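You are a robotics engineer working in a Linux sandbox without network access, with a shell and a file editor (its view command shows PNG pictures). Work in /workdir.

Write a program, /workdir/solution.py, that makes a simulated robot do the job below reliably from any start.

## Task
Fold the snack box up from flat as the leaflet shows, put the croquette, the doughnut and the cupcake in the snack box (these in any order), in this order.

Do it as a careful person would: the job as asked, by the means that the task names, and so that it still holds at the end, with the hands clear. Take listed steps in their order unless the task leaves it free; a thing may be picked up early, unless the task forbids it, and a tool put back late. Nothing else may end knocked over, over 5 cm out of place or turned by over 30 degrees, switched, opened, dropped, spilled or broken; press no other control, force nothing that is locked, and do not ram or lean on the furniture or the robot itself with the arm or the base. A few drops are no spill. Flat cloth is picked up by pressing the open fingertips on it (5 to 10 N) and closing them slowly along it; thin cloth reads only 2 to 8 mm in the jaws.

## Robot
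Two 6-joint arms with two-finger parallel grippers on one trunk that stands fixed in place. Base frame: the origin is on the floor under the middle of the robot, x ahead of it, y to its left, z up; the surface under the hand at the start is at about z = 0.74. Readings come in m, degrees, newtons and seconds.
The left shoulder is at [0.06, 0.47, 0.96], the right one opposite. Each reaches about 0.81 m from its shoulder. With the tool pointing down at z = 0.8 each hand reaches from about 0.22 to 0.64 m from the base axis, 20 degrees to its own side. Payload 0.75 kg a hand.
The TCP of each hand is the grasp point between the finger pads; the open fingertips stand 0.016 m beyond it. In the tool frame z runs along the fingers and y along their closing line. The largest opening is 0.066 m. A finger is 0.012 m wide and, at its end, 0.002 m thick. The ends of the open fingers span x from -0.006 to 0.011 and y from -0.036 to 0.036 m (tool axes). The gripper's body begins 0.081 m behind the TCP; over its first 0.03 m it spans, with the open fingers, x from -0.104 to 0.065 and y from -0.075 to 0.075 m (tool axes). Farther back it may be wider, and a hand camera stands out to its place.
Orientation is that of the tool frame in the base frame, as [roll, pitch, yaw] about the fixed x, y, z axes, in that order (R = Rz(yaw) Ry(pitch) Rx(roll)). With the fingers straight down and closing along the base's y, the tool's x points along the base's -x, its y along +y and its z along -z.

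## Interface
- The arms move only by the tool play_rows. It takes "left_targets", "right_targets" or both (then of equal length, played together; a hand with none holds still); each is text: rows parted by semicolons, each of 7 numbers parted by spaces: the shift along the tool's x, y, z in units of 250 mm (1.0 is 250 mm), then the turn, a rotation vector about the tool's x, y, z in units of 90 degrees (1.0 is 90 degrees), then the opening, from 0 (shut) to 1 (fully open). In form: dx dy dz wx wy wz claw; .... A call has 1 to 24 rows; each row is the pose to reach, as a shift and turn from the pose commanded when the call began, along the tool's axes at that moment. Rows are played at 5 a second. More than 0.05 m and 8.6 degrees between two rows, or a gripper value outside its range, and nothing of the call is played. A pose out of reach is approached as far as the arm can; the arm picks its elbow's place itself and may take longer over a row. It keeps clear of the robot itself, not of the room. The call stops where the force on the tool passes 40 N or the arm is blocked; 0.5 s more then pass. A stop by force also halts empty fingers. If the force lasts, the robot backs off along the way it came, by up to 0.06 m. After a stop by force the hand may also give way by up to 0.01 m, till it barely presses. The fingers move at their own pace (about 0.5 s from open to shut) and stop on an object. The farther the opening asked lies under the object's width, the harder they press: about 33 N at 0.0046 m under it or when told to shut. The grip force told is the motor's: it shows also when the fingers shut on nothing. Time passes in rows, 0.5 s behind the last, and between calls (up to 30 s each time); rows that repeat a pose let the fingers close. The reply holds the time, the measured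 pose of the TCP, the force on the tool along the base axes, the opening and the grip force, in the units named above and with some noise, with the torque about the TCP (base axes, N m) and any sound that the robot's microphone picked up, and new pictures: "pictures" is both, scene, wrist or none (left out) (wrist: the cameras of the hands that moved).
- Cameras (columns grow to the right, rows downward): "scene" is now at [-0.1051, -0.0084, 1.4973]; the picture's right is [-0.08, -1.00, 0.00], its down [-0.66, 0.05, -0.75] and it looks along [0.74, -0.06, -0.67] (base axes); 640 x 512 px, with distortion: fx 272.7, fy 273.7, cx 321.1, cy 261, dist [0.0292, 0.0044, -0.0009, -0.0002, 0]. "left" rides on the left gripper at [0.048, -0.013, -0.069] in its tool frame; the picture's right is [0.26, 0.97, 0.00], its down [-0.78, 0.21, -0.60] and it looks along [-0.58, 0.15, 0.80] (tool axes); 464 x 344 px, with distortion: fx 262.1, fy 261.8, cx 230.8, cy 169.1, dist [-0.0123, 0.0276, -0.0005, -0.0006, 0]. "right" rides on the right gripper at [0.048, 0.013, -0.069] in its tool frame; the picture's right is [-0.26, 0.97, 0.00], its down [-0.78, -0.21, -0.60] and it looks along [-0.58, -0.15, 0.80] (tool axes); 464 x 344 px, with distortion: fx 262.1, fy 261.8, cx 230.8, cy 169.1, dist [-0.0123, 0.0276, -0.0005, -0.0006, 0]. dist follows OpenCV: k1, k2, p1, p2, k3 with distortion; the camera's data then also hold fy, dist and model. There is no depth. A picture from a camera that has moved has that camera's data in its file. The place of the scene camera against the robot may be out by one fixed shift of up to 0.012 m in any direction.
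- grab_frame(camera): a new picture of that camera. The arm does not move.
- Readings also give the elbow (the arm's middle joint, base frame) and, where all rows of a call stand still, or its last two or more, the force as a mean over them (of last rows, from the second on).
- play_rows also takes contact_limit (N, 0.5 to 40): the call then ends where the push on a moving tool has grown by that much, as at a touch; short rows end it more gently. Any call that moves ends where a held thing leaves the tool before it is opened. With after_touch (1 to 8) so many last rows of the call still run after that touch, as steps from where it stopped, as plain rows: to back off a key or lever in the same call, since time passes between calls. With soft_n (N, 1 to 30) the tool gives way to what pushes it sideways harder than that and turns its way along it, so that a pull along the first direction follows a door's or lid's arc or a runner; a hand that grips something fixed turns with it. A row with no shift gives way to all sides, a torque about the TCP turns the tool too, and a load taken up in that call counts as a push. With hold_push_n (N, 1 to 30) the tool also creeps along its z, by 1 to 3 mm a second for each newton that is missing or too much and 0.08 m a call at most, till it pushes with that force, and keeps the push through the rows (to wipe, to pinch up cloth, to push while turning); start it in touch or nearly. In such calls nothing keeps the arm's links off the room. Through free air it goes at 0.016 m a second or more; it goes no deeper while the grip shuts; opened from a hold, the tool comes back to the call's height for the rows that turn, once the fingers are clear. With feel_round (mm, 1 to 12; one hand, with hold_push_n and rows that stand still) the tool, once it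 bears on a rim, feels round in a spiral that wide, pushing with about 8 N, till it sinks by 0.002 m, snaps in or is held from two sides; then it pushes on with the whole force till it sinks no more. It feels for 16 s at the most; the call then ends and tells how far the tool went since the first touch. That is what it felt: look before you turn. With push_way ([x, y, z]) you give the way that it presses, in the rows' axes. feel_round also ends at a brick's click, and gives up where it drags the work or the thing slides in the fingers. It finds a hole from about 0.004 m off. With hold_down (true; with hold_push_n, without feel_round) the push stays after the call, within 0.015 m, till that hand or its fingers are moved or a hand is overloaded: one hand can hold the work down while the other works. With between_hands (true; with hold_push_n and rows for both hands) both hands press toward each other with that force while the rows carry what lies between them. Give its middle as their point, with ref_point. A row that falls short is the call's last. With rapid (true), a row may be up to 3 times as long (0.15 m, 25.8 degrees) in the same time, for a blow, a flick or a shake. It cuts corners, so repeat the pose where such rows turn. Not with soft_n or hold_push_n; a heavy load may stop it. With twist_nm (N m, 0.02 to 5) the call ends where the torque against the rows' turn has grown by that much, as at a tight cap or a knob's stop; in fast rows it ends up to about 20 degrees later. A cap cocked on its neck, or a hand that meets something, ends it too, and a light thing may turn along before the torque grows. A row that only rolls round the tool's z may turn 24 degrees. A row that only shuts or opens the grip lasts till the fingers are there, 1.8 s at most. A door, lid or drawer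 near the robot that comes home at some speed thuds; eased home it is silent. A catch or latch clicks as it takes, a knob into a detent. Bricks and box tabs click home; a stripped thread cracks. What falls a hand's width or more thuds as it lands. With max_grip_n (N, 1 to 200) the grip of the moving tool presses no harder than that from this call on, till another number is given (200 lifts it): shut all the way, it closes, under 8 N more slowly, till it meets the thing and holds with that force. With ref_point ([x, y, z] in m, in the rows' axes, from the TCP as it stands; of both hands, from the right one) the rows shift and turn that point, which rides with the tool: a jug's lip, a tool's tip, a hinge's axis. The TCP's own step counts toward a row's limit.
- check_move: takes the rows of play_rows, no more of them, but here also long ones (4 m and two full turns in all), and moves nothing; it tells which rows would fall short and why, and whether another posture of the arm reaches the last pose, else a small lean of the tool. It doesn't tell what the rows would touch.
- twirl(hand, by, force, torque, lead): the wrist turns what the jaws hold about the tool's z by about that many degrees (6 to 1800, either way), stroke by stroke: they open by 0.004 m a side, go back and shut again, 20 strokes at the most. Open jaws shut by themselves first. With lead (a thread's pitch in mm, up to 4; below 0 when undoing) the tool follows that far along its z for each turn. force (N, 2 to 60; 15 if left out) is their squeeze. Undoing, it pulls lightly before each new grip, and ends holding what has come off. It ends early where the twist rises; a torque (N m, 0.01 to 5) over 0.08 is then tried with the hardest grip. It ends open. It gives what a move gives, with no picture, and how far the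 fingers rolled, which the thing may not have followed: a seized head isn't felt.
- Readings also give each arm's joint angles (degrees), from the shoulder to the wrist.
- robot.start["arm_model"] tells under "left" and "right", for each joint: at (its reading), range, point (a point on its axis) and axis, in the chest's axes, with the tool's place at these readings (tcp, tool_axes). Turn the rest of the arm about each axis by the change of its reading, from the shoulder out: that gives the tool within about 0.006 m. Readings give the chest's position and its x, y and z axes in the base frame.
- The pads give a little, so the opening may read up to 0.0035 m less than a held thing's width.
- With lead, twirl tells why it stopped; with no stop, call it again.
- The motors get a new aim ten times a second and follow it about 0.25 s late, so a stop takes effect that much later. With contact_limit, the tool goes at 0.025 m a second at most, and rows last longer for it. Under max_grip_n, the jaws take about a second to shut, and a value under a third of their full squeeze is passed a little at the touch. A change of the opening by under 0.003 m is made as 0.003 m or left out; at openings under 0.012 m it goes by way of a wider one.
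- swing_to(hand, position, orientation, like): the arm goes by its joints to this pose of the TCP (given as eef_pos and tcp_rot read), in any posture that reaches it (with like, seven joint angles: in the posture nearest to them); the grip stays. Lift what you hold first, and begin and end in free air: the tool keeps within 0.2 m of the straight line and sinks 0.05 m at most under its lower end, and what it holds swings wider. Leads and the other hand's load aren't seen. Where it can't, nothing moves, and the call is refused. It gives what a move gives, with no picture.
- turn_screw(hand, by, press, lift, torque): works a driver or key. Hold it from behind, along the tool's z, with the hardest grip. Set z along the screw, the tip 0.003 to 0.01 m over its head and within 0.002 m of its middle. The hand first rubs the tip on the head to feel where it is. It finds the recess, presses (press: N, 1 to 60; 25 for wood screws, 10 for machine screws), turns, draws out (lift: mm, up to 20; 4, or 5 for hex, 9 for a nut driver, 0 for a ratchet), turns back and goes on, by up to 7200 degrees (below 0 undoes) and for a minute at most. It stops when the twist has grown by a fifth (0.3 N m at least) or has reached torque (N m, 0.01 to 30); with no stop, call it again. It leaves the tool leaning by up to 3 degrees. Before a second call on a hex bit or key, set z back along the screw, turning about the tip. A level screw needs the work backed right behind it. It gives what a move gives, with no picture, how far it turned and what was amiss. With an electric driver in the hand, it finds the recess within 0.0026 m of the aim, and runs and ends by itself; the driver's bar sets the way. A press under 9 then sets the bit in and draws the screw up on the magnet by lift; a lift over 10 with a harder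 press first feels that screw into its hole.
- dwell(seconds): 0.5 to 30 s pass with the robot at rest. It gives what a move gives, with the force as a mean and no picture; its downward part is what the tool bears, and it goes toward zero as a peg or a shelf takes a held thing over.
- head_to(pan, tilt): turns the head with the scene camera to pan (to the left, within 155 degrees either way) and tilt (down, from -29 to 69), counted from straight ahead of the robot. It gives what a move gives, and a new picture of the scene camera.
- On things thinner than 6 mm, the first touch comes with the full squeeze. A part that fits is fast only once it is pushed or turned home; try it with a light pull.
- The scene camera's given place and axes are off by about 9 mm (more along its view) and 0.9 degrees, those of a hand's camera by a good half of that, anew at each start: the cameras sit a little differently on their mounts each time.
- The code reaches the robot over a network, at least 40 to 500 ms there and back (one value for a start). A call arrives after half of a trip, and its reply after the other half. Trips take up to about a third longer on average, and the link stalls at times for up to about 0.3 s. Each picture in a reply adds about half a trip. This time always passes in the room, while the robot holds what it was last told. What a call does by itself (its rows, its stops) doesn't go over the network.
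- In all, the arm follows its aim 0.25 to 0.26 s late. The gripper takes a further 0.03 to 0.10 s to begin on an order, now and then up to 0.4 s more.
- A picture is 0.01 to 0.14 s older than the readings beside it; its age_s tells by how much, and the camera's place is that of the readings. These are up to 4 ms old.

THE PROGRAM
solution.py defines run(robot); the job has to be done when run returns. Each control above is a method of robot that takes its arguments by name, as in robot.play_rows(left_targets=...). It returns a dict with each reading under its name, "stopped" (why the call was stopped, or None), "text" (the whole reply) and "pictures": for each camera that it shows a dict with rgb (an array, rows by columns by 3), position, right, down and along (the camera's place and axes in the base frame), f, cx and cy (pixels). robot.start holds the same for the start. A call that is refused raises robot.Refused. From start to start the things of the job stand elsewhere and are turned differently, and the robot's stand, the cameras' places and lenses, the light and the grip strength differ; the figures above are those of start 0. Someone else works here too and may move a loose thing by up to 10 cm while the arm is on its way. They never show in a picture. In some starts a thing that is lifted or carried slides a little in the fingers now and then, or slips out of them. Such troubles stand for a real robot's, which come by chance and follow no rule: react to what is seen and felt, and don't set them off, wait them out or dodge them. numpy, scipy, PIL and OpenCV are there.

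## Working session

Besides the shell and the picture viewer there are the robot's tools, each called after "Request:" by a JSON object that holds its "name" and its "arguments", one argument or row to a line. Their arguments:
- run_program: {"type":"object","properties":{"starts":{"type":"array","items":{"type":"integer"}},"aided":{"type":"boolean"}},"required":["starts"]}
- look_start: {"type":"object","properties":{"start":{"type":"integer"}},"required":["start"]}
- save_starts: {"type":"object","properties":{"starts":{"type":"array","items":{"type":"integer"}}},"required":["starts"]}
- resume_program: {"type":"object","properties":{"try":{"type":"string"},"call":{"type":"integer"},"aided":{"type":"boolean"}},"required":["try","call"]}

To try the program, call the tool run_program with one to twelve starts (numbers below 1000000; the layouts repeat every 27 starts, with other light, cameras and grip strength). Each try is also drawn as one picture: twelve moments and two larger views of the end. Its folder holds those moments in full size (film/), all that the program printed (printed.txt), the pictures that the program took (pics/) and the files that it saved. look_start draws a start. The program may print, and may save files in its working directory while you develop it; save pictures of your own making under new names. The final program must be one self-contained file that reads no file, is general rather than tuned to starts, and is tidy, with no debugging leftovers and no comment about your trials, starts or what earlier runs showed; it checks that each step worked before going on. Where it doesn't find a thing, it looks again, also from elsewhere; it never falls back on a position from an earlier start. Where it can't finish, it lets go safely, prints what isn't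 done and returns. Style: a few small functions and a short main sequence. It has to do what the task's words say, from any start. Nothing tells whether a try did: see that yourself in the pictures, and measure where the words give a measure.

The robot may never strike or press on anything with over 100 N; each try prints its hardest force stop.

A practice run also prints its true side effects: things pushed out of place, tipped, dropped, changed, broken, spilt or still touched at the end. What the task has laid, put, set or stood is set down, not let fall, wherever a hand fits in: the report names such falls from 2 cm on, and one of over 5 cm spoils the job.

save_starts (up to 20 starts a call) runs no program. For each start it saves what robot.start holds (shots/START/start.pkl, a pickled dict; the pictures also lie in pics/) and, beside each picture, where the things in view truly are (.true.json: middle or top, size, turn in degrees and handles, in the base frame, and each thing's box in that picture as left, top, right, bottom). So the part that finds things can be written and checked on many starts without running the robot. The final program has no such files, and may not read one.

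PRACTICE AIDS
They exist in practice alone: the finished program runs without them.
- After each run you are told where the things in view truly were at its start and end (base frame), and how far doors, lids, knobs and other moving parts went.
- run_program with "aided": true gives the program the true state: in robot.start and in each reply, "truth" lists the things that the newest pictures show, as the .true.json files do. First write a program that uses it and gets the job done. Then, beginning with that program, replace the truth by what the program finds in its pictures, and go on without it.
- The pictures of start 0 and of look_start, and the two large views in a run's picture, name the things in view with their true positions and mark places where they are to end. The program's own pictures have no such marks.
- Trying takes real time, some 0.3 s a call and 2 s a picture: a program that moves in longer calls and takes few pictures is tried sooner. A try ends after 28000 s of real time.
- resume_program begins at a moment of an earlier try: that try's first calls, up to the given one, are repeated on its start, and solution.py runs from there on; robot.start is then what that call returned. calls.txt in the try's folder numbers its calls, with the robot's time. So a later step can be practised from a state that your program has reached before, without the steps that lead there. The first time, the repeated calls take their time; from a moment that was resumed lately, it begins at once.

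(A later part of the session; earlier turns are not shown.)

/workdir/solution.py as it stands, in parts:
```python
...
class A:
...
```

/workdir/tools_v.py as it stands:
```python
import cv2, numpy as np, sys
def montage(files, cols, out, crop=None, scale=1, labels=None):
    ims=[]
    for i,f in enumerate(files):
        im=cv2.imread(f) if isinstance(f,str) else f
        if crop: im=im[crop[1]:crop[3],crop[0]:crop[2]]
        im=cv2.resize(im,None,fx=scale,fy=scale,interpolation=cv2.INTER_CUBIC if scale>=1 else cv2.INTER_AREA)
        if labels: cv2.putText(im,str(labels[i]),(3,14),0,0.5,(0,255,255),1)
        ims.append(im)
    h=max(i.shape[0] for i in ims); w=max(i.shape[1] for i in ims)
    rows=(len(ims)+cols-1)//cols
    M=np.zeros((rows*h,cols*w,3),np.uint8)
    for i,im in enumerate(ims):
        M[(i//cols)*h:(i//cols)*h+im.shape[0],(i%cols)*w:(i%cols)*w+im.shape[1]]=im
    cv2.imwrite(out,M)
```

View /workdir/v/b.png

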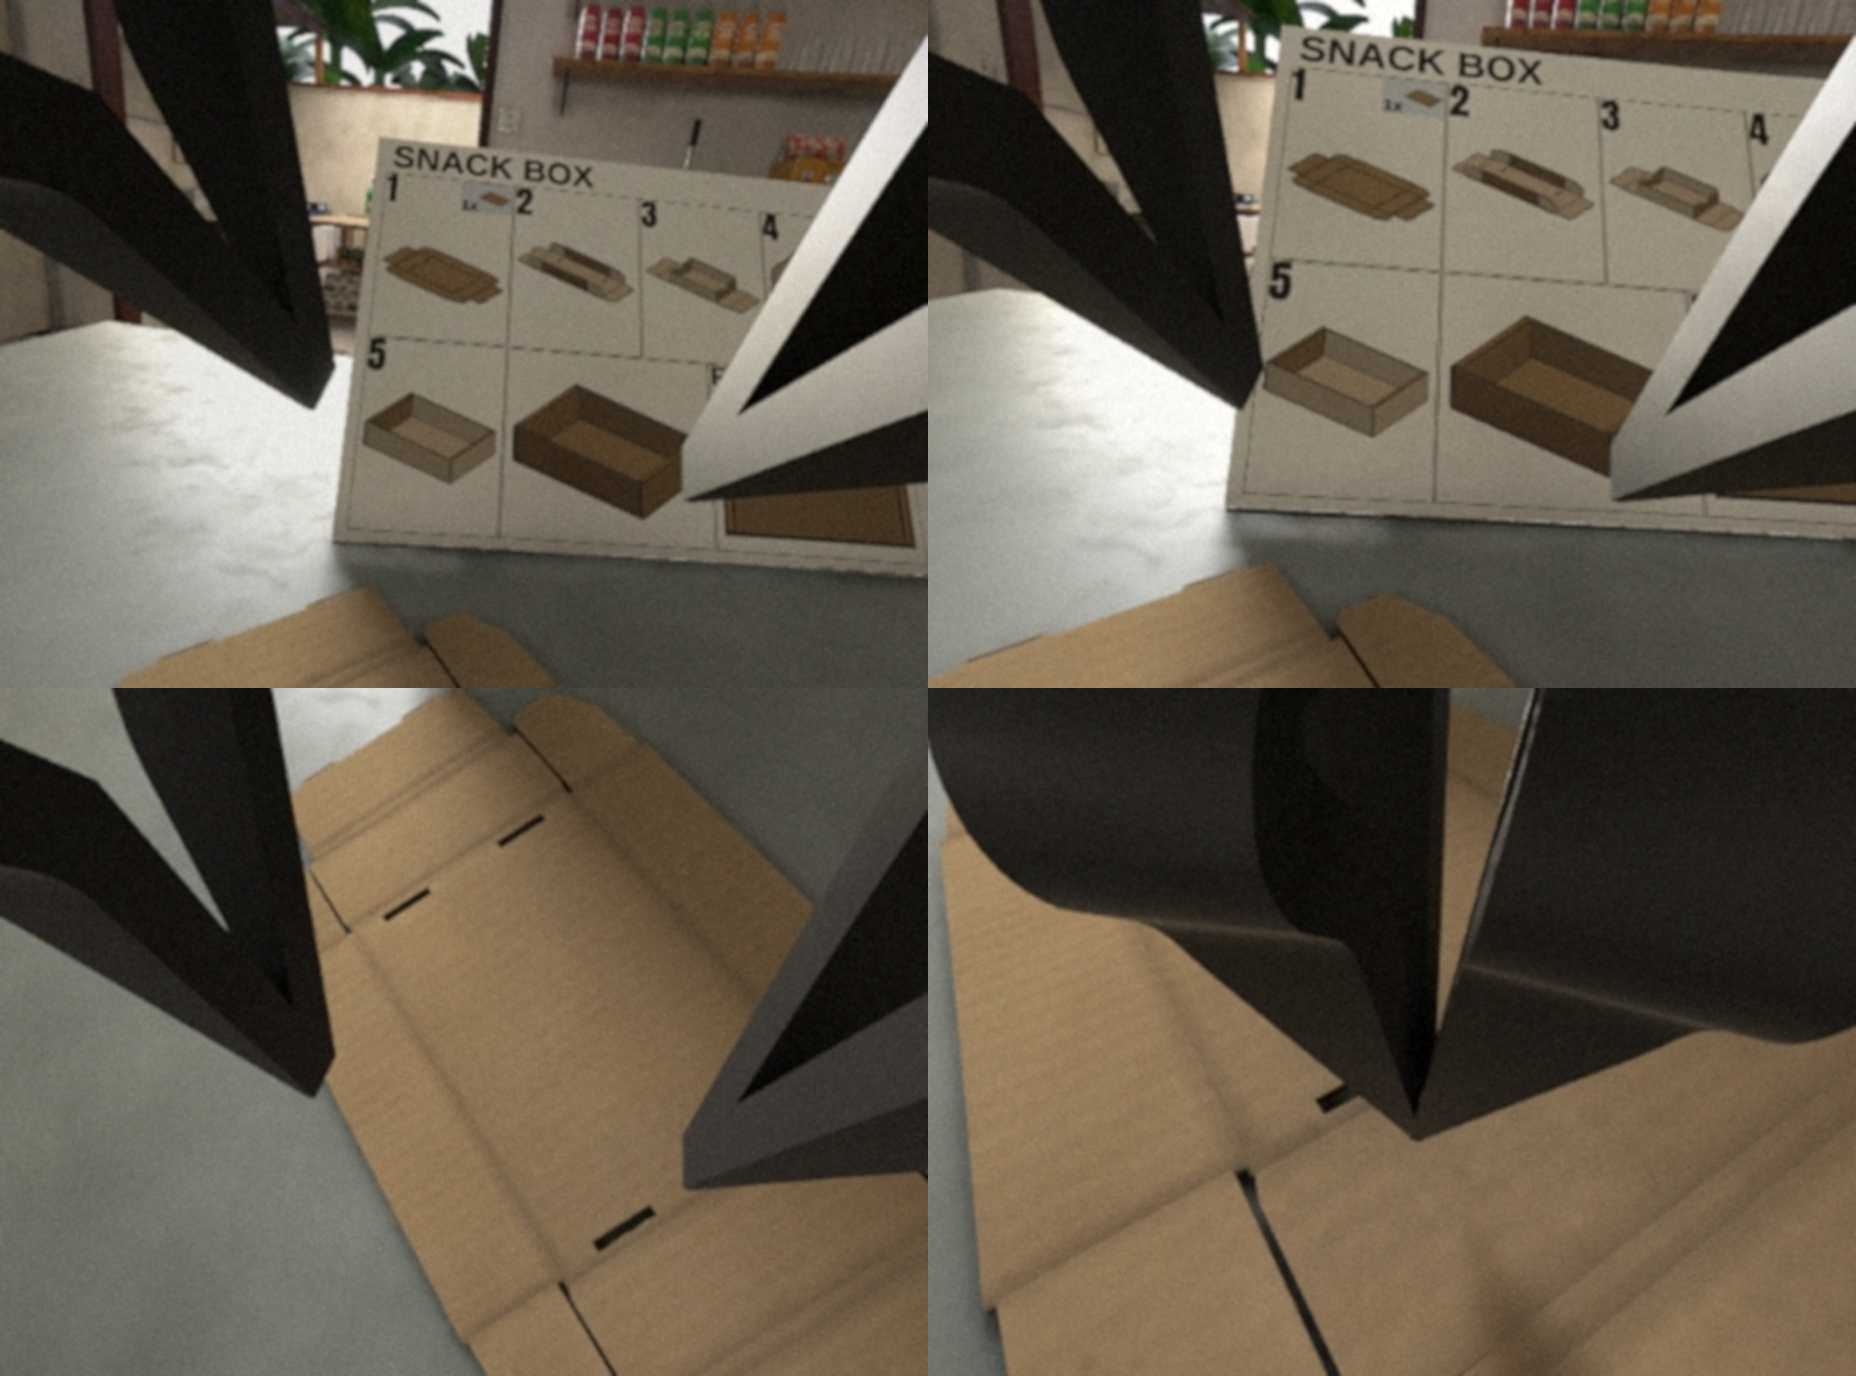

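View /workdir/runs/003_start0/film/07_12s.png

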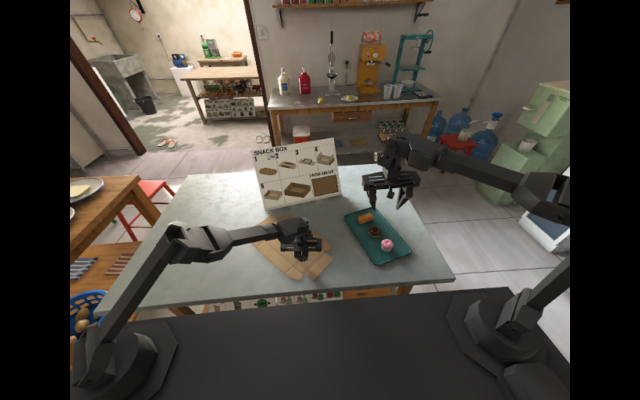

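```bash
cd /workdir
cat > dev.py <<'E'
import numpy as np, pickle, json
from scipy.spatial.transform import Rotation as Rot
np.set_printoptions(precision=3,suppress=True,linewidth=200)
HANDS=('left','right')
def unit(v):
    v=np.array(v,float); return v/np.linalg.norm(v)
def rv(axis,deg): return Rot.from_rotvec(unit(axis)*np.radians(deg)).as_matrix()
def Rz(d): return rv([0,0,1],d)
def frame(z,y=None,x=None):
    z=unit(z)
    if y is None: y=np.cross(z,x)
    y=unit(np.array(y,float)-z*np.dot(y,z))
    return np.column_stack([np.cross(y,z),y,z])
def aim(az,el,roll=0):
    """fingers point to azimuth az, el below the horizon; roll 0: jaws level, camera underneath/behind"""
    return Rz(az)@rv([0,1,0],el-90)@np.diag([-1.,1,-1])@Rz(roll)
def pose(r,h):
    return np.array(r[h+'_eef_pos']), Rot.from_euler('xyz',r[h+'_tcp_rot'],degrees=True).as_matrix()
class Kin:
    def __init__(s,m):
        s.i=[0,1,3,4,5,6]
        s.at=np.array(m['at'])[s.i]; s.pt=np.array(m['point'])[s.i]+[0,0,.96]; s.ax=np.array(m['axis'])[s.i]
        s.rng=np.array(m['range'])[s.i]; s.tcp=np.array(m['tcp'])+[0,0,.96]; s.R=Rot.from_matrix(np.array(m['tool_axes']).T).as_matrix()
    def fk(s,q,jac=False):
        R=np.eye(3); t=np.zeros(3); P=[];A=[]
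        for k in range(6):
            p=R@s.pt[k]+t; a=R@s.ax[k]; P.append(p);A.append(a)
            Q=rv(a,q[k]-s.at[k]); R=Q@R; t=Q@(t-p)+p
        p=R@s.tcp+t
        if jac:
            P=np.array(P);A=np.array(A)
            return p,R@s.R,np.vstack([np.cross(A,p-P).T,A.T]),P
        return p,R@s.R
    def ik(s,p,R,q):
        q=np.array(q,float)
        for _ in range(60):
            p1,R1,J,_=s.fk(q,True)
            e=np.r_[p-p1,Rot.from_matrix(R@R1.T).as_rotvec()]
            if np.abs(e).max()<1e-4: break
            d=np.degrees(J.T@np.linalg.solve(J@J.T+1e-4*np.eye(6),e))
            q=np.clip(q+d*min(1,20/np.abs(d).max()),s.rng[:,0],s.rng[:,1])
        return q,np.linalg.norm(e[:3]),np.degrees(np.linalg.norm(e[3:]))
SHORT={'front wall':'F','back wall':'B','left front ear':'lfe','left back ear':'lbe','right front ear':'rfe','right back ear':'rbe','left outer wall':'lo','left wall top':'lt','left inner wall':'li','right outer wall':'ro','right wall top':'rt','right inner wall':'ri'}
class Bot:
    def __init__(s,robot):
        s.r=robot; s.last=robot.start; s.T={}
        s.cmd={h:pose(robot.start,h) for h in HANDS}; s.g={h:(1 if robot.start[h+'_opening']>.06 else robot.start[h+'_opening']/.066) for h in HANDS}
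        s.log=open('log.txt','w'); s.n=0; s.take(robot.start,0)
    def p(s,*a): print(*a,file=s.log,flush=True)
    def take(s,r,n=1):
        s.n+=n; s.last=r
        for t in r.get('truth',[]): s.T[t['name']]=t
        return r
    def box(s):
        b=s.T['snack box']; return np.array(b['centre']),b['yaw']
    def state(s):
        now={t['name']:t for t in s.last.get('truth',[])}
        b=now.get('snack box')
        return (f"box{b['centre']} y{b['yaw']:.0f} t{b['tilt']} " if b else '')+' '.join(f"{v}{now['snack box '+k]['now']:.0f}" for k,v in SHORT.items() if 'snack box '+k in now and abs(now['snack box '+k]['now'])>.5)
    def meas(s,h): return pose(s.last,h)
    def report(s,hs,tag=''):
        r=s.last
        s.p(f"#{s.n} {tag}",*[f"{h[0]}:{(np.array(r[h+'_eef_pos'])*1000).round().astype(int)} e{((s.meas(h)[0]-s.cmd[h][0])*1000).round().astype(int)} F{np.array(r[h+'_force']).round().astype(int)} o{r[h+'_opening']*1000:.0f}" for h in hs],'|',s.state(),r['stopped'] or '',*[f'{k}={r[k]}' for k in r if 'sound' in k or 'heard' in k])
    def call(s,name,**k):
        r=s.take(getattr(s.r,name)(**k)); return r
    def play(s,paths,step=.03,turn=8,tag='',**k):
        """paths: hand -> list of (p,R,g) waypoints (same count)"""
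        hs=list(paths); rows={h:[] for h in hs}; cur={h:(*s.cmd[h],s.g[h]) for h in hs}
        for i in range(len(paths[hs[0]])):
            nxt={}
            for h in hs:
                p,R,g=paths[h][i]
                nxt[h]=(cur[h][0] if p is None else np.array(p,float),cur[h][1] if R is None else R,cur[h][2] if g is None else g)
            W={h:Rot.from_matrix(cur[h][1].T@nxt[h][1]).as_rotvec() for h in hs}
            n=int(max(max(np.linalg.norm(nxt[h][0]-cur[h][0])/step,np.degrees(np.linalg.norm(W[h]))/turn) for h in hs))+1
            for j in range(1,n+1):
                for h in hs:
                    rows[h].append((cur[h][0]+(nxt[h][0]-cur[h][0])*j/n,cur[h][1]@Rot.from_rotvec(W[h]*j/n).as_matrix(),cur[h][2]+(nxt[h][2]-cur[h][2])*j/n))
            cur=nxt
        N=len(rows[hs[0]]); pics=k.pop('pictures',None)
        for a in range(0,N,20):
            arg={}
            for h in hs:
                p0,R0=s.cmd[h]
                arg[h+'_targets']=';'.join(' '.join('%.5f'%v for v in [*(R0.T@(p-p0)/.25),*(Rot.from_matrix(R0.T@R).as_rotvec()/(np.pi/2)),g]) for p,R,g in rows[h][a:a+20])
            if pics and a+20>=N: arg['pictures']=pics
            r=s.call('play_rows',**arg,**k)
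            for h in hs:
                p,R,g=rows[h][a:a+20][-1]; s.cmd[h]=(p,R); s.g[h]=g
                if r['stopped'] or 'hold_push_n' in k: s.cmd[h]=s.meas(h)
            extra=[l for l in r['text'].split('\n') if not l.startswith(('time','left_','right_','chest','head','left joints','right joints'))]
            s.report(hs,tag)
            if extra: s.p('     ',extra)
            if r['stopped']: break
        return r
    def go(s,h,p=None,R=None,g=None,**k): return s.play({h:[(p,R,g)]},**k)
    def by(s,h,d,**k): return s.go(h,s.cmd[h][0]+np.array(d),**k)
    def pic(s,*cams):
        for c in cams: r=s.call('grab_frame',camera=c)
        return r
E
python3 - <<'E'
import sys; sys.path.insert(0,'/workdir')
from dev import *
d=pickle.load(open('/workdir/shots/0/start.pkl','rb'))
K={h:Kin(d['arm_model'][h]) for h in HANDS}
print(K['left'].fk([46.3, 26.8, 82.6, -32.0, 49.5, 63.0]), pose({'a_eef_pos':[0.499, 0.1271, 0.9372],'a_tcp_rot':[-179.2, 34.6, -179.6]},'a'))
print(aim(0,55))
for h,p,az in [('right',[.39,.1,.755],60),('right',[.39,.1,.755],90),('left',[.39,.3,.755],-90),('left',[.28,.1,.755],0),('left',[.5,.1,.755],-120)]:
  for el in (90,70,55,40):
    print(h,p,az,el,K[h].ik(np.array(p),aim(az,el),K[h].at))
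E
```

```text
(array([0.499, 0.127, 0.937]), array([[-0.824,  0.   ,  0.567],
       [-0.006,  1.   , -0.01 ],
       [-0.567, -0.011, -0.824]])) (array([0.499, 0.127, 0.937]), array([[-0.823,  0.001,  0.568],
       [-0.006,  1.   , -0.01 ],
       [-0.568, -0.011, -0.823]]))
[[-0.819  0.     0.574]
 [ 0.     1.     0.   ]
 [-0.574  0.    -0.819]]
right [0.39, 0.1, 0.755] 60 90 (array([59.933, 62.559, 27.512, -0.004, 80.694, -0.114]), np.float64(0.1230701925653267), np.float64(11.72348145570871))
right [0.39, 0.1, 0.755] 60 70 (array([59.925, 67.675, 37.028,  0.024, 55.349, -0.133]), np.float64(6.0593989873297385e-05), np.float64(0.00041231962468189147))
right [0.39, 0.1, 0.755] 60 55 (array([59.917, 57.625, 62.745,  0.086, 24.678, -0.195]), np.float64(4.010088902263392e-05), np.float64(0.007842483232086103))
right [0.39, 0.1, 0.755] 60 40 (array([59.904, 55.312, 76.069, -3.112, -1.33 ,  2.996]), np.float64(6.742157731346234e-05), np.float64(0.003310752077738184))
right [0.39, 0.1, 0.755] 90 90 (array([ 59.936,  63.786,  29.843,  -0.027,  79.422, -30.106]), np.float64(0.11090420954234548), np.float64(10.600965181139669))
right [0.39, 0.1, 0.755] 90 70 (array([ 56.669,  70.   ,  27.111,  12.037,  63.988, -37.115]), np.float64(0.030478226345703786), np.float64(2.5391015079463712))
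right [0.39, 0.1, 0.755] 90 55 (array([ 54.078,  61.756,  54.098,  32.116,  39.205, -56.691]), np.float64(4.297909964130705e-06), np.float64(9.499843430231221e-05))
right [0.39, 0.1, 0.755] 90 40 (array([ 51.644,  59.703,  66.318,  70.574,  30.245, -94.834]), np.float64(8.444244097291015e-05), np.float64(0.003495016663060032))
left [0.39, 0.3, 0.755] -90 90 (array([ 27.259,  28.083, 115.636,  -0.075,  36.298, -62.734]), np.float64(2.947823139797354e-06), np.float64(3.37627696357911e-05))
left [0.39, 0.3, 0.755] -90 70 (array([  17.124,   27.223,  121.624,   39.166,   31.082, -106.806]), np.float64(1.6343473077171576e-07), np.float64(3.695672728624186e-06))
left [0.39, 0.3, 0.755] -90 55 (array([   9.53 ,   30.451,  123.59 ,   64.164,   38.879, -136.597]), np.float64(1.0222932231698034e-06), np.float64(2.136956347928111e-05))
left [0.39, 0.3, 0.755] -90 40 (array([   2.94 ,   36.677,  123.132,   76.372,   51.867, -154.054]), np.float64(1.8923510964756968e-05), np.float64(0.0025761262299003884))
left [0.28, 0.1, 0.755] 0 90 (array([ 59.257,  35.29 , 100.674,   0.05 ,  44.058,  59.169]), np.float64(1.2623082229231114e-05), np.float64(8.388468756435856e-05))
left [0.28, 0.1, 0.755] 0 70 (array([ 67.705,  33.213, 108.542, -33.332,  35.075,  94.669]), np.float64(4.9996394147889345e-06), np.float64(0.0007064617694161058))
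left [0.28, 0.1, 0.755] 0 55 (array([ 74.093,  35.254, 111.861, -60.394,  39.323, 124.472]), np.float64(4.653365281462575e-06), np.float64(0.0004907008679699311))
left [0.28, 0.1, 0.755] 0 40 (array([ 79.736,  40.248, 112.65 , -77.166,  50.583, 144.486]), np.float64(2.212854444140446e-06), np.float64(0.0002285166917659243))
left [0.5, 0.1, 0.755] -120 90 (array([ 40.066,  61.113,  47.964,  -0.052,  70.927, -79.966]), np.float64(6.406342995182131e-06), np.float64(6.724318445053859e-05))
left [0.5, 0.1, 0.755] -120 70 (array([ 33.251,  60.173,  52.332,  21.586,  67.807, -95.089]), np.float64(6.59648333793524e-06), np.float64(8.445728630938051e-05))
left [0.5, 0.1, 0.755] -120 55 (array([  28.573,   62.74 ,   52.057,   37.362,   70.68 , -105.964]), np.float64(7.026718659256803e-06), np.float64(8.08239536182234e-05))
left [0.5, 0.1, 0.755] -120 40 (array([  24.696,   67.877,   48.736,   51.467,   76.998, -114.031]), np.float64(9.414683944199654e-06), np.float64(6.570013972705611e-05))
```

```bash
cd /workdir; cat > solution.py <<'E'
import sys; sys.path.insert(0,'/workdir')
from dev import *
def tip(R,side,g): return R@np.array([0.002,side*(g*0.033+0.001),0.016])
def run(robot):
    b=Bot(robot)
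    b.play({'left':[([.35,.38,.95],aim(-50,70),1)],'right':[([.33,-.15,.95],aim(60,60),0)]})
    b.pic('scene')
    c,yaw=b.box(); B=Rz(yaw)
    W=lambda x,y,z: c+B@np.array([x,y,z])/1000-[0,0,.001]
    R=aim(60,60)
    b.go('right',W(40,0,30)-tip(R,0,0),R)
    b.by('right',[0,0,-.045],contact_limit=5,tag='touch')
    b.by('right',[0,0,-.006],tag='press')
    R=aim(yaw,45,90); side=1 if R[2,1]<0 else -1
    b.go('left',W(-230,0,100)-tip(R,side,1),R)
    b.go('left',W(-230,0,25)-tip(R,side,1),R)
    b.by('left',[0,0,-.04],contact_limit=4,tag='touch',pictures='both')
    for i in range(8):
        b.by('left',B@[.008,0,0],tag='slide',pictures='wrist' if i in(3,5) else None)
    b.pic('scene','left')
    for i in range(4):
        b.by('left',B@[.004,0,.008],tag='lift')
    b.pic('scene','left')
E
```

```text
(no output)
```

Request:
{"name": "run_program", "arguments": {
  "starts": [6],
  "aided": true
}}

```text
start 6: the program ran to its end; ended at 32 s after 24 calls; force stops 0; side effects: snack box is still touched; picture: runs/004_start6/film.png
truly, at the start (base frame, m): snack box middle [0.392, 0.104, 0.741], turned -93.0 degrees; croquette middle [0.49, -0.304, 0.759], turned -103.0 degrees; snack box inside top [0.396, 0.104, 0.743], turned -93.0 degrees; doughnut middle [0.407, -0.285, 0.756], turned -103.0 degrees; cupcake middle [0.321, -0.265, 0.763], turned -103.0 degrees; cake tray middle [0.407, -0.285, 0.746], turned -103.0 degrees; snack box right front ear middle [0.295, -0.015, 0.741], turned to 0.0 degrees (shut 90.0, open 0.0); snack box front wall middle [0.301, 0.109, 0.741], turned to 0.0 degrees (shut 90.0, open 0.0); snack box right outer wall middle [0.384, -0.018, 0.741], turned to 0.0 degrees (shut 90.0, open 0.0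); snack box right wall top middle [0.383, -0.046, 0.741], turned to 0.0 degrees (shut 90.0, open 0.0); snack box right inner wall middle [0.381, -0.073, 0.741], turned to 0.0 degrees (shut 90.0, open 0.0); snack box right back ear middle [0.473, -0.025, 0.741], turned to 0.0 degrees (shut 90.0, open 0.0); snack box left front ear middle [0.31, 0.233, 0.741], turned to 0.0 degrees (shut 90.0, open 0.0); snack box back wall middle [0.482, 0.098, 0.741], turned to 0.0 degrees (shut 90.0, open 0.0); snack box left outer wall middle [0.399, 0.226, 0.741], turned to 0.0 degrees (shut 90.0, open 0.0); snack box left wall top middle [0.401, 0.254, 0.741], turned to 0.0 degrees (shut 90.0, open 0.0)
truly, at the end (base frame, m): snack box middle [0.393, 0.107, 0.741], turned -93.0 degrees; croquette middle [0.49, -0.304, 0.759], turned -103.0 degrees; snack box inside top [0.397, 0.107, 0.743], turned -93.0 degrees; doughnut middle [0.407, -0.285, 0.756], turned -103.0 degrees; cupcake middle [0.321, -0.265, 0.763], turned -103.0 degrees; snack box right outer wall middle [0.386, -0.015, 0.741], turned to 0.0 degrees (shut 90.0, open 0.0); snack box front wall middle [0.303, 0.112, 0.742], turned to 0.0 degrees (shut 90.0, open 0.0); snack box right wall top middle [0.384, -0.043, 0.742], turned to -0.0 degrees (shut 90.0, open 0.0); snack box back wall middle [0.484, 0.101, 0.742], turned to 0.0 degrees (shut 90.0, open 0.0); snack box right front ear middle [0.297, -0.012, 0.742], turned to 0.0 degrees (shut 90.0, open 0.0); snack box right back ear middle [0.475, -0.022, 0.742], turned to 0.0 degrees (shut 90.0, open 0.0); snack box right inner wall middle [0.383, -0.07, 0.742], turned to -0.0 degrees (shut 90.0, open 0.0); snack box left outer wall middle [0.401, 0.229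, 0.741], turned to 0.0 degrees (shut 90.0, open 0.0); snack box left inner wall middle [0.404, 0.283, 0.741], turned to -0.0 degrees (shut 90.0, open 0.0); snack box left wall top middle [0.402, 0.256, 0.741], turned to -0.0 degrees (shut 90.0, open 0.0); snack box left back ear middle [0.49, 0.226, 0.742], turned to 0.0 degrees (shut 90.0, open 0.0)
truly, parts that move: snack box right front ear turns from 90 (shut) to 0 (open) degrees: 0 at the start, 0 to 0 on the way, 0 at the end; snack box front wall turns from 90 (shut) to 0 (open) degrees: 0 at the start, 0 to 0 on the way, 0 at the end; snack box right outer wall turns from 90 (shut) to 0 (open) degrees: 0 at the start, 0 to 0 on the way, 0 at the end; snack box right wall top turns from 90 (shut) to 0 (open) degrees: 0 at the start, 0 to 0 on the way, -0 at the end; snack box right inner wall turns from 90 (shut) to 0 (open) degrees: 0 at the start, 0 to 0 on the way, -0 at the end; snack box right back ear turns from 90 (shut) to 0 (open) degrees: 0 at the start, 0 to 0 on the way, 0 at the end; snack box left front ear turns from 90 (shut) to 0 (open) degrees: 0 at the start, 0 to 0 on the way, -0 at the end; snack box back wall turns from 90 (shut) to 0 (open) degrees: 0 at the start, 0 to 0 on the way, 0 at the end
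```

```bash
cd /workdir; d=$(ls -d runs/* | tail -1); cat $d/log.txt; ls $d/pics/*.png
```

```text
#1  l:[349 377 950] e[-1 -3  0] F[ 1 -1  1] o66 r:[ 334 -151  954] e[ 4 -1  4] F[1 0 2] o0 | box[0.392, 0.104, 0.741] y-93 t0  
#3  r:[389  52 782] e[ 3 -6 -3] F[-3 -4  0] o0 | box[0.392, 0.104, 0.741] y-93 t0  
#4 touch r:[391  54 760] e[0 0 0] F[-1  1  2] o0 | box[0.393, 0.106, 0.741] y-93 t0  stopped in row 2 (right hand): the force on the tool changed by as much as was asked; the commanded pose now lies on the row's line, as far along as the tool got
      ["stopped in row 2 (right hand): the force on the tool changed by as much as was asked; the commanded pose now lies on the row's line, as far along as the tool got"]
#5 press r:[391  55 760] e[0 0 6] F[-2 -3  2] o0 | box[0.393, 0.106, 0.741] y-93 t0  
#6  l:[380 335 902] e[-21  14  26] F[-3  0  1] o66 | box[0.393, 0.106, 0.741] y-93 t0  
      ['left hand out of reach, approached as far as the arm can: row 12 (row 12: joint 6 at its end (1 is at the shoulder); short by 0.006 m and 6.0 degrees)']
#7  l:[383 336 900] e[-18  15  99] F[0 1 2] o66 | box[0.393, 0.106, 0.741] y-93 t0  
      ['left hand out of reach, approached as far as the arm can: row 1 (row 1: joint 6 at its end (1 is at the shoulder); short by 0.019 m and 1.0 degrees)']
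#8 touch l:[383 336 897] e[-18  15 137] F[0 0 2] o66 | box[0.393, 0.106, 0.741] y-93 t0  
      ['left hand out of reach, approached as far as the arm can: row 1 (row 1: joint 6 at its end (1 is at the shoulder); short by 0.016 m and 0.0 degrees)']
#9 slide l:[382 329 892] e[-19  16 132] F[-3  0  1] o66 | box[0.393, 0.106, 0.741] y-93 t0  
#10 slide l:[387 323 891] e[-14  18 131] F[-3  1  0] o66 | box[0.393, 0.106, 0.741] y-93 t0  
#11 slide l:[391 317 890] e[-10  20 130] F[-3  0  1] o66 | box[0.393, 0.106, 0.741] y-93 t0  
#12 slide l:[396 311 889] e[ -4  22 129] F[-4  1  0] o66 | box[0.393, 0.106, 0.741] y-93 t0  
#13 slide l:[400 304 888] e[  1  23 128] F[-2  1  1] o66 | box[0.393, 0.107, 0.741] y-93 t0  
#14 slide l:[405 299 887] e[  6  25 127] F[-2  0  0] o66 | box[0.393, 0.107, 0.741] y-93 t0  
#15 slide l:[410 292 886] e[ 11  27 125] F[-2  2  1] o66 | box[0.393, 0.107, 0.741] y-93 t0  
#16 slide l:[414 286 885] e[ 16  28 124] F[-3  1  1] o66 | box[0.393, 0.107, 0.741] y-93 t0  
#19 lift l:[420 283 890] e[ 22  30 121] F[-2  0  0] o66 | box[0.393, 0.107, 0.741] y-93 t0  
#20 lift l:[425 281 896] e[ 27  32 120] F[-2  1 -1] o66 | box[0.393, 0.107, 0.741] y-93 t0  
#21 lift l:[430 279 902] e[ 32  34 118] F[-1  2 -1] o66 | box[0.393, 0.107, 0.741] y-93 t0  
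#22 lift l:[436 276 910] e[ 39  35 117] F[-2  0 -1] o66 | box[0.393, 0.107, 0.741] y-93 t0  
runs/004_start6/pics/000_left.png
runs/004_start6/pics/000_right.png
runs/004_start6/pics/000_scene.png
runs/004_start6/pics/002_scene.png
runs/004_start6/pics/010_left.png
runs/004_start6/pics/010_scene.png
runs/004_start6/pics/014_left.png
runs/004_start6/pics/017_left.png
runs/004_start6/pics/020_scene.png
runs/004_start6/pics/021_left.png
runs/004_start6/pics/027_scene.png
runs/004_start6/pics/028_left.png
```

```bash
cd /workdir; python3 - <<'E'
s=open('dev.py').read()
s=s.replace("""                p,R,g=rows[h][a:a+20][-1]; s.cmd[h]=(p,R); s.g[h]=g
                if r['stopped'] or 'hold_push_n' in k: s.cmd[h]=s.meas(h)
""","""                p,R,g=rows[h][a:a+20][-1]; before=s.cmd[h]; s.cmd[h]=(p,R); s.g[h]=g
                if r['stopped']:
                    m=re.search(r'in row (\\d+)',r['stopped'])
                    if m and "row's line" in r['stopped']:
                        i=int(m.group(1))-1; seq=[before]+[x[:2] for x in rows[h][a:a+20]]
                        (p0,R0),(p1,R1)=seq[i],seq[i+1]; d=p1-p0
                        t=np.clip((s.meas(h)[0]-p0)@d/max(d@d,1e-9),-1,1)
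                        s.cmd[h]=(p0+t*d,R0@Rot.from_rotvec(Rot.from_matrix(R0.T@R1).as_rotvec()*max(t,0)).as_matrix())
                    else: s.cmd[h]=s.meas(h)
""")
s=s.replace("import numpy as np, pickle, json","import numpy as np, pickle, json, re")
s=s.replace("'left joints','right joints'))]","'left joints','right joints','stopped in'))]")
s=s.replace("r['stopped'] or '',","(r['stopped'] or '').replace('the force on the tool changed by as much as was asked; the commanded pose now lies on the row\\'s line, as far along as the tool got','touch'),")
s=s.replace("""            if r['stopped']: break""","""            if 'out of reach' in r['text'] and not s.lax: raise SystemExit('out of reach')
            if r['stopped']: break""").replace("s.n=0;","s.n=0; s.lax=False;")
open('dev.py','w').write(s)
E
sed -i 's/aim(yaw,45,90)/aim(yaw,45,-90)/' solution.py
cat > last.sh <<'E'
d=$(ls -d /workdir/runs/* | tail -1); echo $d; cat $d/log.txt | cut -c1-260; ls $d/pics/*.png | xargs -n1 basename | tr '\n' ' '
E
chmod +x last.sh
```

```text
(no output)
```

Request:
{"name": "run_program", "arguments": {
  "starts": [6],
  "aided": true
}}

```text
start 6: the program ran to its end; ended at 33 s after 24 calls; force stops 0; side effects: none; picture: runs/005_start6/film.png
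truly, at the start (base frame, m): snack box middle [0.392, 0.104, 0.741], turned -93.0 degrees; croquette middle [0.49, -0.304, 0.759], turned -103.0 degrees; snack box inside top [0.396, 0.104, 0.743], turned -93.0 degrees; doughnut middle [0.407, -0.285, 0.756], turned -103.0 degrees; cupcake middle [0.321, -0.265, 0.763], turned -103.0 degrees; cake tray middle [0.407, -0.285, 0.746], turned -103.0 degrees; snack box right front ear middle [0.295, -0.015, 0.741], turned to 0.0 degrees (shut 90.0, open 0.0); snack box front wall middle [0.301, 0.109, 0.741], turned to 0.0 degrees (shut 90.0, open 0.0); snack box right outer wall middle [0.384, -0.018, 0.741], turned to 0.0 degrees (shut 90.0, open 0.0); snack box right wall top middle [0.383, -0.046, 0.741], turned to 0.0 degrees (shut 90.0, open 0.0); snack box right inner wall middle [0.381, -0.073, 0.741], turned to 0.0 degrees (shut 90.0, open 0.0); snack box right back ear middle [0.473, -0.025, 0.741], turned to 0.0 degrees (shut 90.0, open 0.0); snack box left front ear middle [0.31, 0.233, 0.741], turned to 0.0 degrees (shut 90.0, open 0.0); snack box back wall middle [0.482, 0.098, 0.741], turned to 0.0 degrees (shut 90.0, open 0.0); snack box left outer wall middle [0.399, 0.226, 0.741], turned to 0.0 degrees (shut 90.0, open 0.0); snack box left wall top middle [0.401, 0.254, 0.741], turned to 0.0 degrees (shut 90.0, open 0.0)
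truly, at the end (base frame, m): snack box middle [0.391, 0.064, 0.742], turned -93.0 degrees; croquette middle [0.49, -0.304, 0.759], turned -103.0 degrees; snack box inside top [0.395, 0.064, 0.743], turned -93.0 degrees; doughnut middle [0.407, -0.285, 0.756], turned -103.0 degrees; cupcake middle [0.321, -0.265, 0.763], turned -103.0 degrees; snack box left inner wall middle [0.399, 0.24, 0.742], turned to -0.0 degrees (shut 90.0, open 0.0); snack box left wall top middle [0.398, 0.214, 0.742], turned to -0.0 degrees (shut 90.0, open 0.0); snack box left outer wall middle [0.397, 0.186, 0.742], turned to 0.0 degrees (shut 90.0, open 0.0); snack box front wall middle [0.3, 0.068, 0.742], turned to 0.0 degrees (shut 90.0, open 0.0); snack box back wall middle [0.481, 0.059, 0.742], turned to 0.0 degrees (shut 90.0, open 0.0); snack box left back ear middle [0.486, 0.184, 0.742], turned to 0.0 degrees (shut 90.0, open 0.0); snack box right outer wall middle [0.385, -0.058, 0.742], turned to 0.0 degrees (shut 90.0, open 0.0); snack box left front ear middle [0.308, 0.192, 0.742], turned to 0.0 degrees (shut 90.0, open 0.0); snack box right wall top middle [0.383, -0.086, 0.742], turned to 0.0 degrees (shut 90.0, open 0.0); snack box right front ear middle [0.295, -0.056, 0.742], turned to 0.0 degrees (shut 90.0, open 0.0); snack box right back ear middle [0.474, -0.065, 0.742], turned to 0.1 degrees (shut 90.0, open 0.0)
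truly, parts that move: snack box right front ear turns from 90 (shut) to 0 (open) degrees: 0 at the start, 0 to 0 on the way, 0 at the end; snack box front wall turns from 90 (shut) to 0 (open) degrees: 0 at the start, 0 to 0 on the way, 0 at the end; snack box right outer wall turns from 90 (shut) to 0 (open) degrees: 0 at the start, 0 to 0 on the way, 0 at the end; snack box right wall top turns from 90 (shut) to 0 (open) degrees: 0 at the start, 0 to 0 on the way, 0 at the end; snack box right inner wall turns from 90 (shut) to 0 (open) degrees: 0 at the start, 0 to 0 on the way, -0 at the end; snack box right back ear turns from 90 (shut) to 0 (open) degrees: 0 at the start, 0 to 0.1 on the way, 0.1 at the end; snack box left front ear turns from 90 (shut) to 0 (open) degrees: 0 at the start, 0 to 0 on the way, 0 at the end; snack box back wall turns from 90 (shut) to 0 (open) degrees: 0 at the start, 0 to 0 on the way, 0 at the end
```

```bash
cd /workdir; ./last.sh
```

```text
/workdir/runs/005_start6
#1  l:[350 378 950] e[ 0 -3  0] F[1 0 1] o66 r:[ 333 -151  954] e[ 3 -1  4] F[1 1 1] o0 | box[0.392, 0.104, 0.741] y-93 t0  
#3  r:[389  52 782] e[ 2 -6 -2] F[-3 -4  0] o0 | box[0.392, 0.104, 0.741] y-93 t0  
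#4 touch r:[390  54 759] e[ 3 -4  0] F[1 1 2] o0 | box[0.393, 0.106, 0.741] y-93 t0  stopped in row 2 (right hand): touch
#5 press r:[390  54 759] e[ 4 -4  6] F[-2 -2  2] o0 | box[0.393, 0.106, 0.741] y-93 t0  
#6  l:[401 315 876] e[-4 -6  1] F[-3  0  1] o66 | box[0.393, 0.106, 0.741] y-93 t0  
#7  l:[408 314 805] e[ 3 -7  5] F[0 0 1] o66 | box[0.393, 0.106, 0.741] y-93 t0  
#8 touch l:[404 315 773] e[-1 -6  0] F[0 0 4] o65 | box[0.393, 0.106, 0.741] y-93 t0  stopped in row 2 (left hand): touch
#9 slide l:[405 315 773] e[0 2 0] F[-5  6  8] o65 | box[0.393, 0.106, 0.741] y-93 t0  
#10 slide l:[403 300 774] e[-1 -5  1] F[-2  0  0] o66 | box[0.393, 0.106, 0.741] y-93 t0  
#11 slide l:[403 294 774] e[-1 -3  0] F[0 1 0] o66 | box[0.393, 0.106, 0.741] y-93 t0  
#12 slide l:[403 286 774] e[-1 -3  1] F[-1  2  1] o66 | box[0.393, 0.098, 0.741] y-93 t0  
#13 slide l:[401 277 774] e[-2 -4  1] F[-2  0  1] o66 | box[0.392, 0.089, 0.741] y-93 t0  
#14 slide l:[401 269 774] e[-2 -4  1] F[-2  1  1] o66 | box[0.392, 0.081, 0.741] y-93 t0  
#15 slide l:[400 261 775] e[-2 -4  1] F[-2  0  1] o66 | box[0.391, 0.073, 0.741] y-93 t0  
#16 slide l:[401 254 775] e[-1 -3  2] F[-3  2  5] o66 | box[0.391, 0.066, 0.741] y-93 t0  
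#19 lift l:[399 250 777] e[-3 -3 -5] F[ 0  0 -3] o66 | box[0.391, 0.064, 0.742] y-93 t0  
#20 lift l:[400 246 785] e[-2 -3 -5] F[ 1 -1 -2] o66 | box[0.391, 0.064, 0.742] y-93 t0  
#21 lift l:[399 242 793] e[-2 -3 -4] F[ 0  0 -2] o66 | box[0.391, 0.064, 0.742] y-93 t0  
#22 lift l:[399 238 800] e[-2 -3 -5] F[-1  0 -3] o66 | box[0.391, 0.064, 0.742] y-93 t0  
000_left.png 000_right.png 000_scene.png 002_scene.png 010_left.png 010_scene.png 014_left.png 017_left.png 020_scene.png 021_left.png 027_scene.png 028_left.png 
```

```bash
cd /workdir; cat > solution.py <<'E'
import sys; sys.path.insert(0,'/workdir')
from dev import *
def tip(R,side,g): return R@np.array([0.002,side*(g*0.033+0.001),0.016])
def run(robot):
    b=Bot(robot)
    b.play({'left':[([.35,.38,.95],aim(-50,70),1)],'right':[([.33,-.15,.95],aim(60,60),0)]})
    b.pic('scene')
    c,yaw=b.box(); B=Rz(yaw)
    W=lambda x,y,z: c+B@np.array([x,y,z])/1000-[0,0,.001]
    R=aim(60,60)
    b.go('right',W(40,0,30)-tip(R,0,0),R)
    b.by('right',[0,0,-.045],contact_limit=5,tag='touch')
    for i in range(4):
        b.by('right',[0,0,-.006],tag='press')
    R=aim(yaw,45,-90); side=1 if R[2,1]<0 else -1
    b.go('left',W(-230,0,100)-tip(R,side,1),R)
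    b.go('left',W(-230,0,25)-tip(R,side,1),R)
    b.by('left',[0,0,-.04],contact_limit=4,tag='touch',pictures='both')
    for i in range(6):
        b.by('left',B@[.008,0,0],tag='slide',pictures='wrist' if i in(3,5) else None)
    b.pic('scene','left')
    for i in range(8):
        b.by('left',B@[.004,0,.008],tag='lift')
    b.pic('scene','left')
E
```

```text
(no output)
```

Request:
{"name": "run_program", "arguments": {
  "starts": [6],
  "aided": true
}}

```text
start 6: the program ran to its end; ended at 38 s after 29 calls; force stops 0; side effects: snack box is still touched; picture: runs/006_start6/film.png
truly, at the start (base frame, m): snack box middle [0.392, 0.104, 0.741], turned -93.0 degrees; croquette middle [0.49, -0.304, 0.759], turned -103.0 degrees; snack box inside top [0.396, 0.104, 0.743], turned -93.0 degrees; doughnut middle [0.407, -0.285, 0.756], turned -103.0 degrees; cupcake middle [0.321, -0.265, 0.763], turned -103.0 degrees; cake tray middle [0.407, -0.285, 0.746], turned -103.0 degrees; snack box right front ear middle [0.295, -0.015, 0.741], turned to 0.0 degrees (shut 90.0, open 0.0); snack box front wall middle [0.301, 0.109, 0.741], turned to 0.0 degrees (shut 90.0, open 0.0); snack box right outer wall middle [0.384, -0.018, 0.741], turned to 0.0 degrees (shut 90.0, open 0.0); snack box right wall top middle [0.383, -0.046, 0.741], turned to 0.0 degrees (shut 90.0, open 0.0); snack box right inner wall middle [0.381, -0.073, 0.741], turned to 0.0 degrees (shut 90.0, open 0.0); snack box right back ear middle [0.473, -0.025, 0.741], turned to 0.0 degrees (shut 90.0, open 0.0); snack box left front ear middle [0.31, 0.233, 0.741], turned to 0.0 degrees (shut 90.0, open 0.0); snack box back wall middle [0.482, 0.098, 0.741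], turned to 0.0 degrees (shut 90.0, open 0.0); snack box left outer wall middle [0.399, 0.226, 0.741], turned to 0.0 degrees (shut 90.0, open 0.0); snack box left wall top middle [0.401, 0.254, 0.741], turned to 0.0 degrees (shut 90.0, open 0.0)
truly, at the end (base frame, m): snack box middle [0.397, 0.08, 0.741], turned -93.0 degrees; croquette middle [0.49, -0.304, 0.759], turned -103.0 degrees; snack box inside top [0.401, 0.08, 0.743], turned -93.0 degrees; doughnut middle [0.407, -0.285, 0.756], turned -103.0 degrees; cupcake middle [0.321, -0.265, 0.763], turned -103.0 degrees; snack box front wall middle [0.306, 0.085, 0.742], turned to 0.1 degrees (shut 90.0, open 0.0); snack box left wall top middle [0.404, 0.23, 0.742], turned to 0.0 degrees (shut 90.0, open 0.0); snack box left inner wall middle [0.405, 0.257, 0.742], turned to -0.0 degrees (shut 90.0, open 0.0); snack box back wall middle [0.487, 0.076, 0.742], turned to 0.1 degrees (shut 90.0, open 0.0); snack box left outer wall middle [0.403, 0.203, 0.742], turned to 0.0 degrees (shut 90.0, open 0.0); snack box right outer wall middle [0.391, -0.042, 0.742], turned to 0.0 degrees (shut 90.0, open 0.0); snack box left front ear middle [0.314, 0.209, 0.742], turned to 0.0 degrees (shut 90.0, open 0.0); snack box left back ear middle [0.492, 0.2, 0.742], turned to 0.0 degrees (shut 90.0, open 0.0); snack box right wall top middle [0.39, -0.069, 0.742], turned to 0.0 degrees (shut 90.0, open 0.0); snack box right front ear middle [0.302, -0.039, 0.742], turned to 0.0 degrees (shut 90.0, open 0.0); snack box right back ear middle [0.48, -0.048, 0.742], turned to 0.0 degrees (shut 90.0, open 0.0)
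truly, parts that move: snack box right front ear turns from 90 (shut) to 0 (open) degrees: 0 at the start, 0 to 0 on the way, 0 at the end; snack box front wall turns from 90 (shut) to 0 (open) degrees: 0 at the start, 0 to 0.1 on the way, 0.1 at the end; snack box right outer wall turns from 90 (shut) to 0 (open) degrees: 0 at the start, 0 to 0 on the way, 0 at the end; snack box right wall top turns from 90 (shut) to 0 (open) degrees: 0 at the start, 0 to 0 on the way, 0 at the end; snack box right inner wall turns from 90 (shut) to 0 (open) degrees: 0 at the start, 0 to 0 on the way, -0 at the end; snack box right back ear turns from 90 (shut) to 0 (open) degrees: 0 at the start, 0 to 0 on the way, 0 at the end; snack box left front ear turns from 90 (shut) to 0 (open) degrees: 0 at the start, 0 to 0 on the way, 0 at the end; snack box back wall turns from 90 (shut) to 0 (open) degrees: 0 at the start, 0 to 0.1 on the way, 0.1 at the end
```

```bash
cd /workdir; ./last.sh
```

```text
/workdir/runs/006_start6
#1  l:[349 377 950] e[-1 -3  0] F[ 1 -1  1] o66 r:[ 334 -151  954] e[ 4 -1  4] F[1 0 2] o0 | box[0.392, 0.104, 0.741] y-93 t0  
#3  r:[389  52 782] e[ 3 -6 -3] F[-3 -4  0] o0 | box[0.392, 0.104, 0.741] y-93 t0  
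#4 touch r:[391  55 760] e[ 4 -4  0] F[-1  1  2] o0 | box[0.393, 0.106, 0.741] y-93 t0  stopped in row 2 (right hand): touch
#5 press r:[391  55 760] e[ 4 -4  6] F[-2 -4  3] o0 | box[0.393, 0.106, 0.741] y-93 t0  
#6 press r:[392  56 759] e[ 5 -2 12] F[-4 -7  9] o0 | box[0.394, 0.108, 0.741] y-93 t0  
#7 press r:[394  59 759] e[ 7  1 18] F[-4 -7 12] o0 | box[0.396, 0.111, 0.741] y-93 t0  
#8 press r:[395  62 759] e[ 9  3 23] F[-5 -7 15] o0 | box[0.397, 0.113, 0.741] y-94 t0  
#9  l:[401 316 876] e[-5 -5  1] F[-3 -1  0] o66 | box[0.398, 0.114, 0.741] y-94 t0  
#10  l:[407 315 804] e[ 2 -6  4] F[0 0 1] o66 | box[0.398, 0.114, 0.741] y-94 t0  
#11 touch l:[403 316 774] e[-2 -5  0] F[-2  1  4] o65 | box[0.398, 0.114, 0.741] y-93 t0  stopped in row 2 (left hand): touch
#12 slide l:[404 315 774] e[-1  2  0] F[-5  7  8] o65 | box[0.398, 0.114, 0.741] y-93 t0  
#13 slide l:[403 301 774] e[-2 -3  0] F[-1  1  2] o66 | box[0.398, 0.113, 0.741] y-93 t0  
#14 slide l:[404 299 774] e[0 2 0] F[-1  4  2] o66 | box[0.398, 0.111, 0.741] y-93 t0  
#15 slide l:[404 290 774] e[0 1 0] F[-1  4  0] o66 | box[0.398, 0.102, 0.741] y-93 t0  
#16 slide l:[401 279 774] e[-2 -2  0] F[-2  2  2] o66 | box[0.397, 0.091, 0.742] y-93 t0  
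#17 slide l:[401 271 774] e[-2 -2  1] F[-2  1  1] o66 | box[0.397, 0.083, 0.742] y-93 t0  
#20 lift l:[400 266 777] e[-3 -3 -5] F[ 0  0 -2] o66 | box[0.397, 0.08, 0.741] y-93 t0  
#21 lift l:[401 263 785] e[-2 -2 -4] F[ 0  0 -2] o66 | box[0.397, 0.08, 0.741] y-93 t0  
#22 lift l:[401 258 793] e[-2 -3 -4] F[ 1  0 -2] o66 | box[0.397, 0.08, 0.741] y-93 t0  
#23 lift l:[400 254 800] e[-2 -3 -5] F[ 1  0 -2] o66 | box[0.397, 0.08, 0.741] y-93 t0  
#24 lift l:[400 251 809] e[-2 -2 -4] F[ 0  0 -3] o66 | box[0.397, 0.08, 0.741] y-93 t0  
#25 lift l:[399 248 816] e[-3 -1 -6] F[-1  0 -3] o66 | box[0.397, 0.08, 0.741] y-93 t0  
#26 lift l:[398 244 823] e[-4 -1 -6] F[ 0  1 -2] o66 | box[0.397, 0.08, 0.741] y-93 t0  
#27 lift l:[398 239 831] e[-3 -2 -6] F[-1  0 -3] o66 | box[0.397, 0.08, 0.741] y-93 t0  
000_left.png 000_right.png 000_scene.png 002_scene.png 013_left.png 013_scene.png 017_left.png 020_left.png 021_scene.png 022_left.png 032_scene.png 033_left.png 
```

```bash
cd /workdir; python3 -c "
from tools_v import *
d='runs/006_start6/pics/'
S=lambda n: cv2.resize(cv2.imread(d+f'{n}_scene.png')[190:345,170:380],(464,344),interpolation=cv2.INTER_CUBIC)
montage([S('013'),S('021'),S('032')]+[cv2.imread(d+f'{n}_left.png') for n in ['013','017','020']],3,'v/b.png',scale=1.3)
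"
```

```text
(no output)
```

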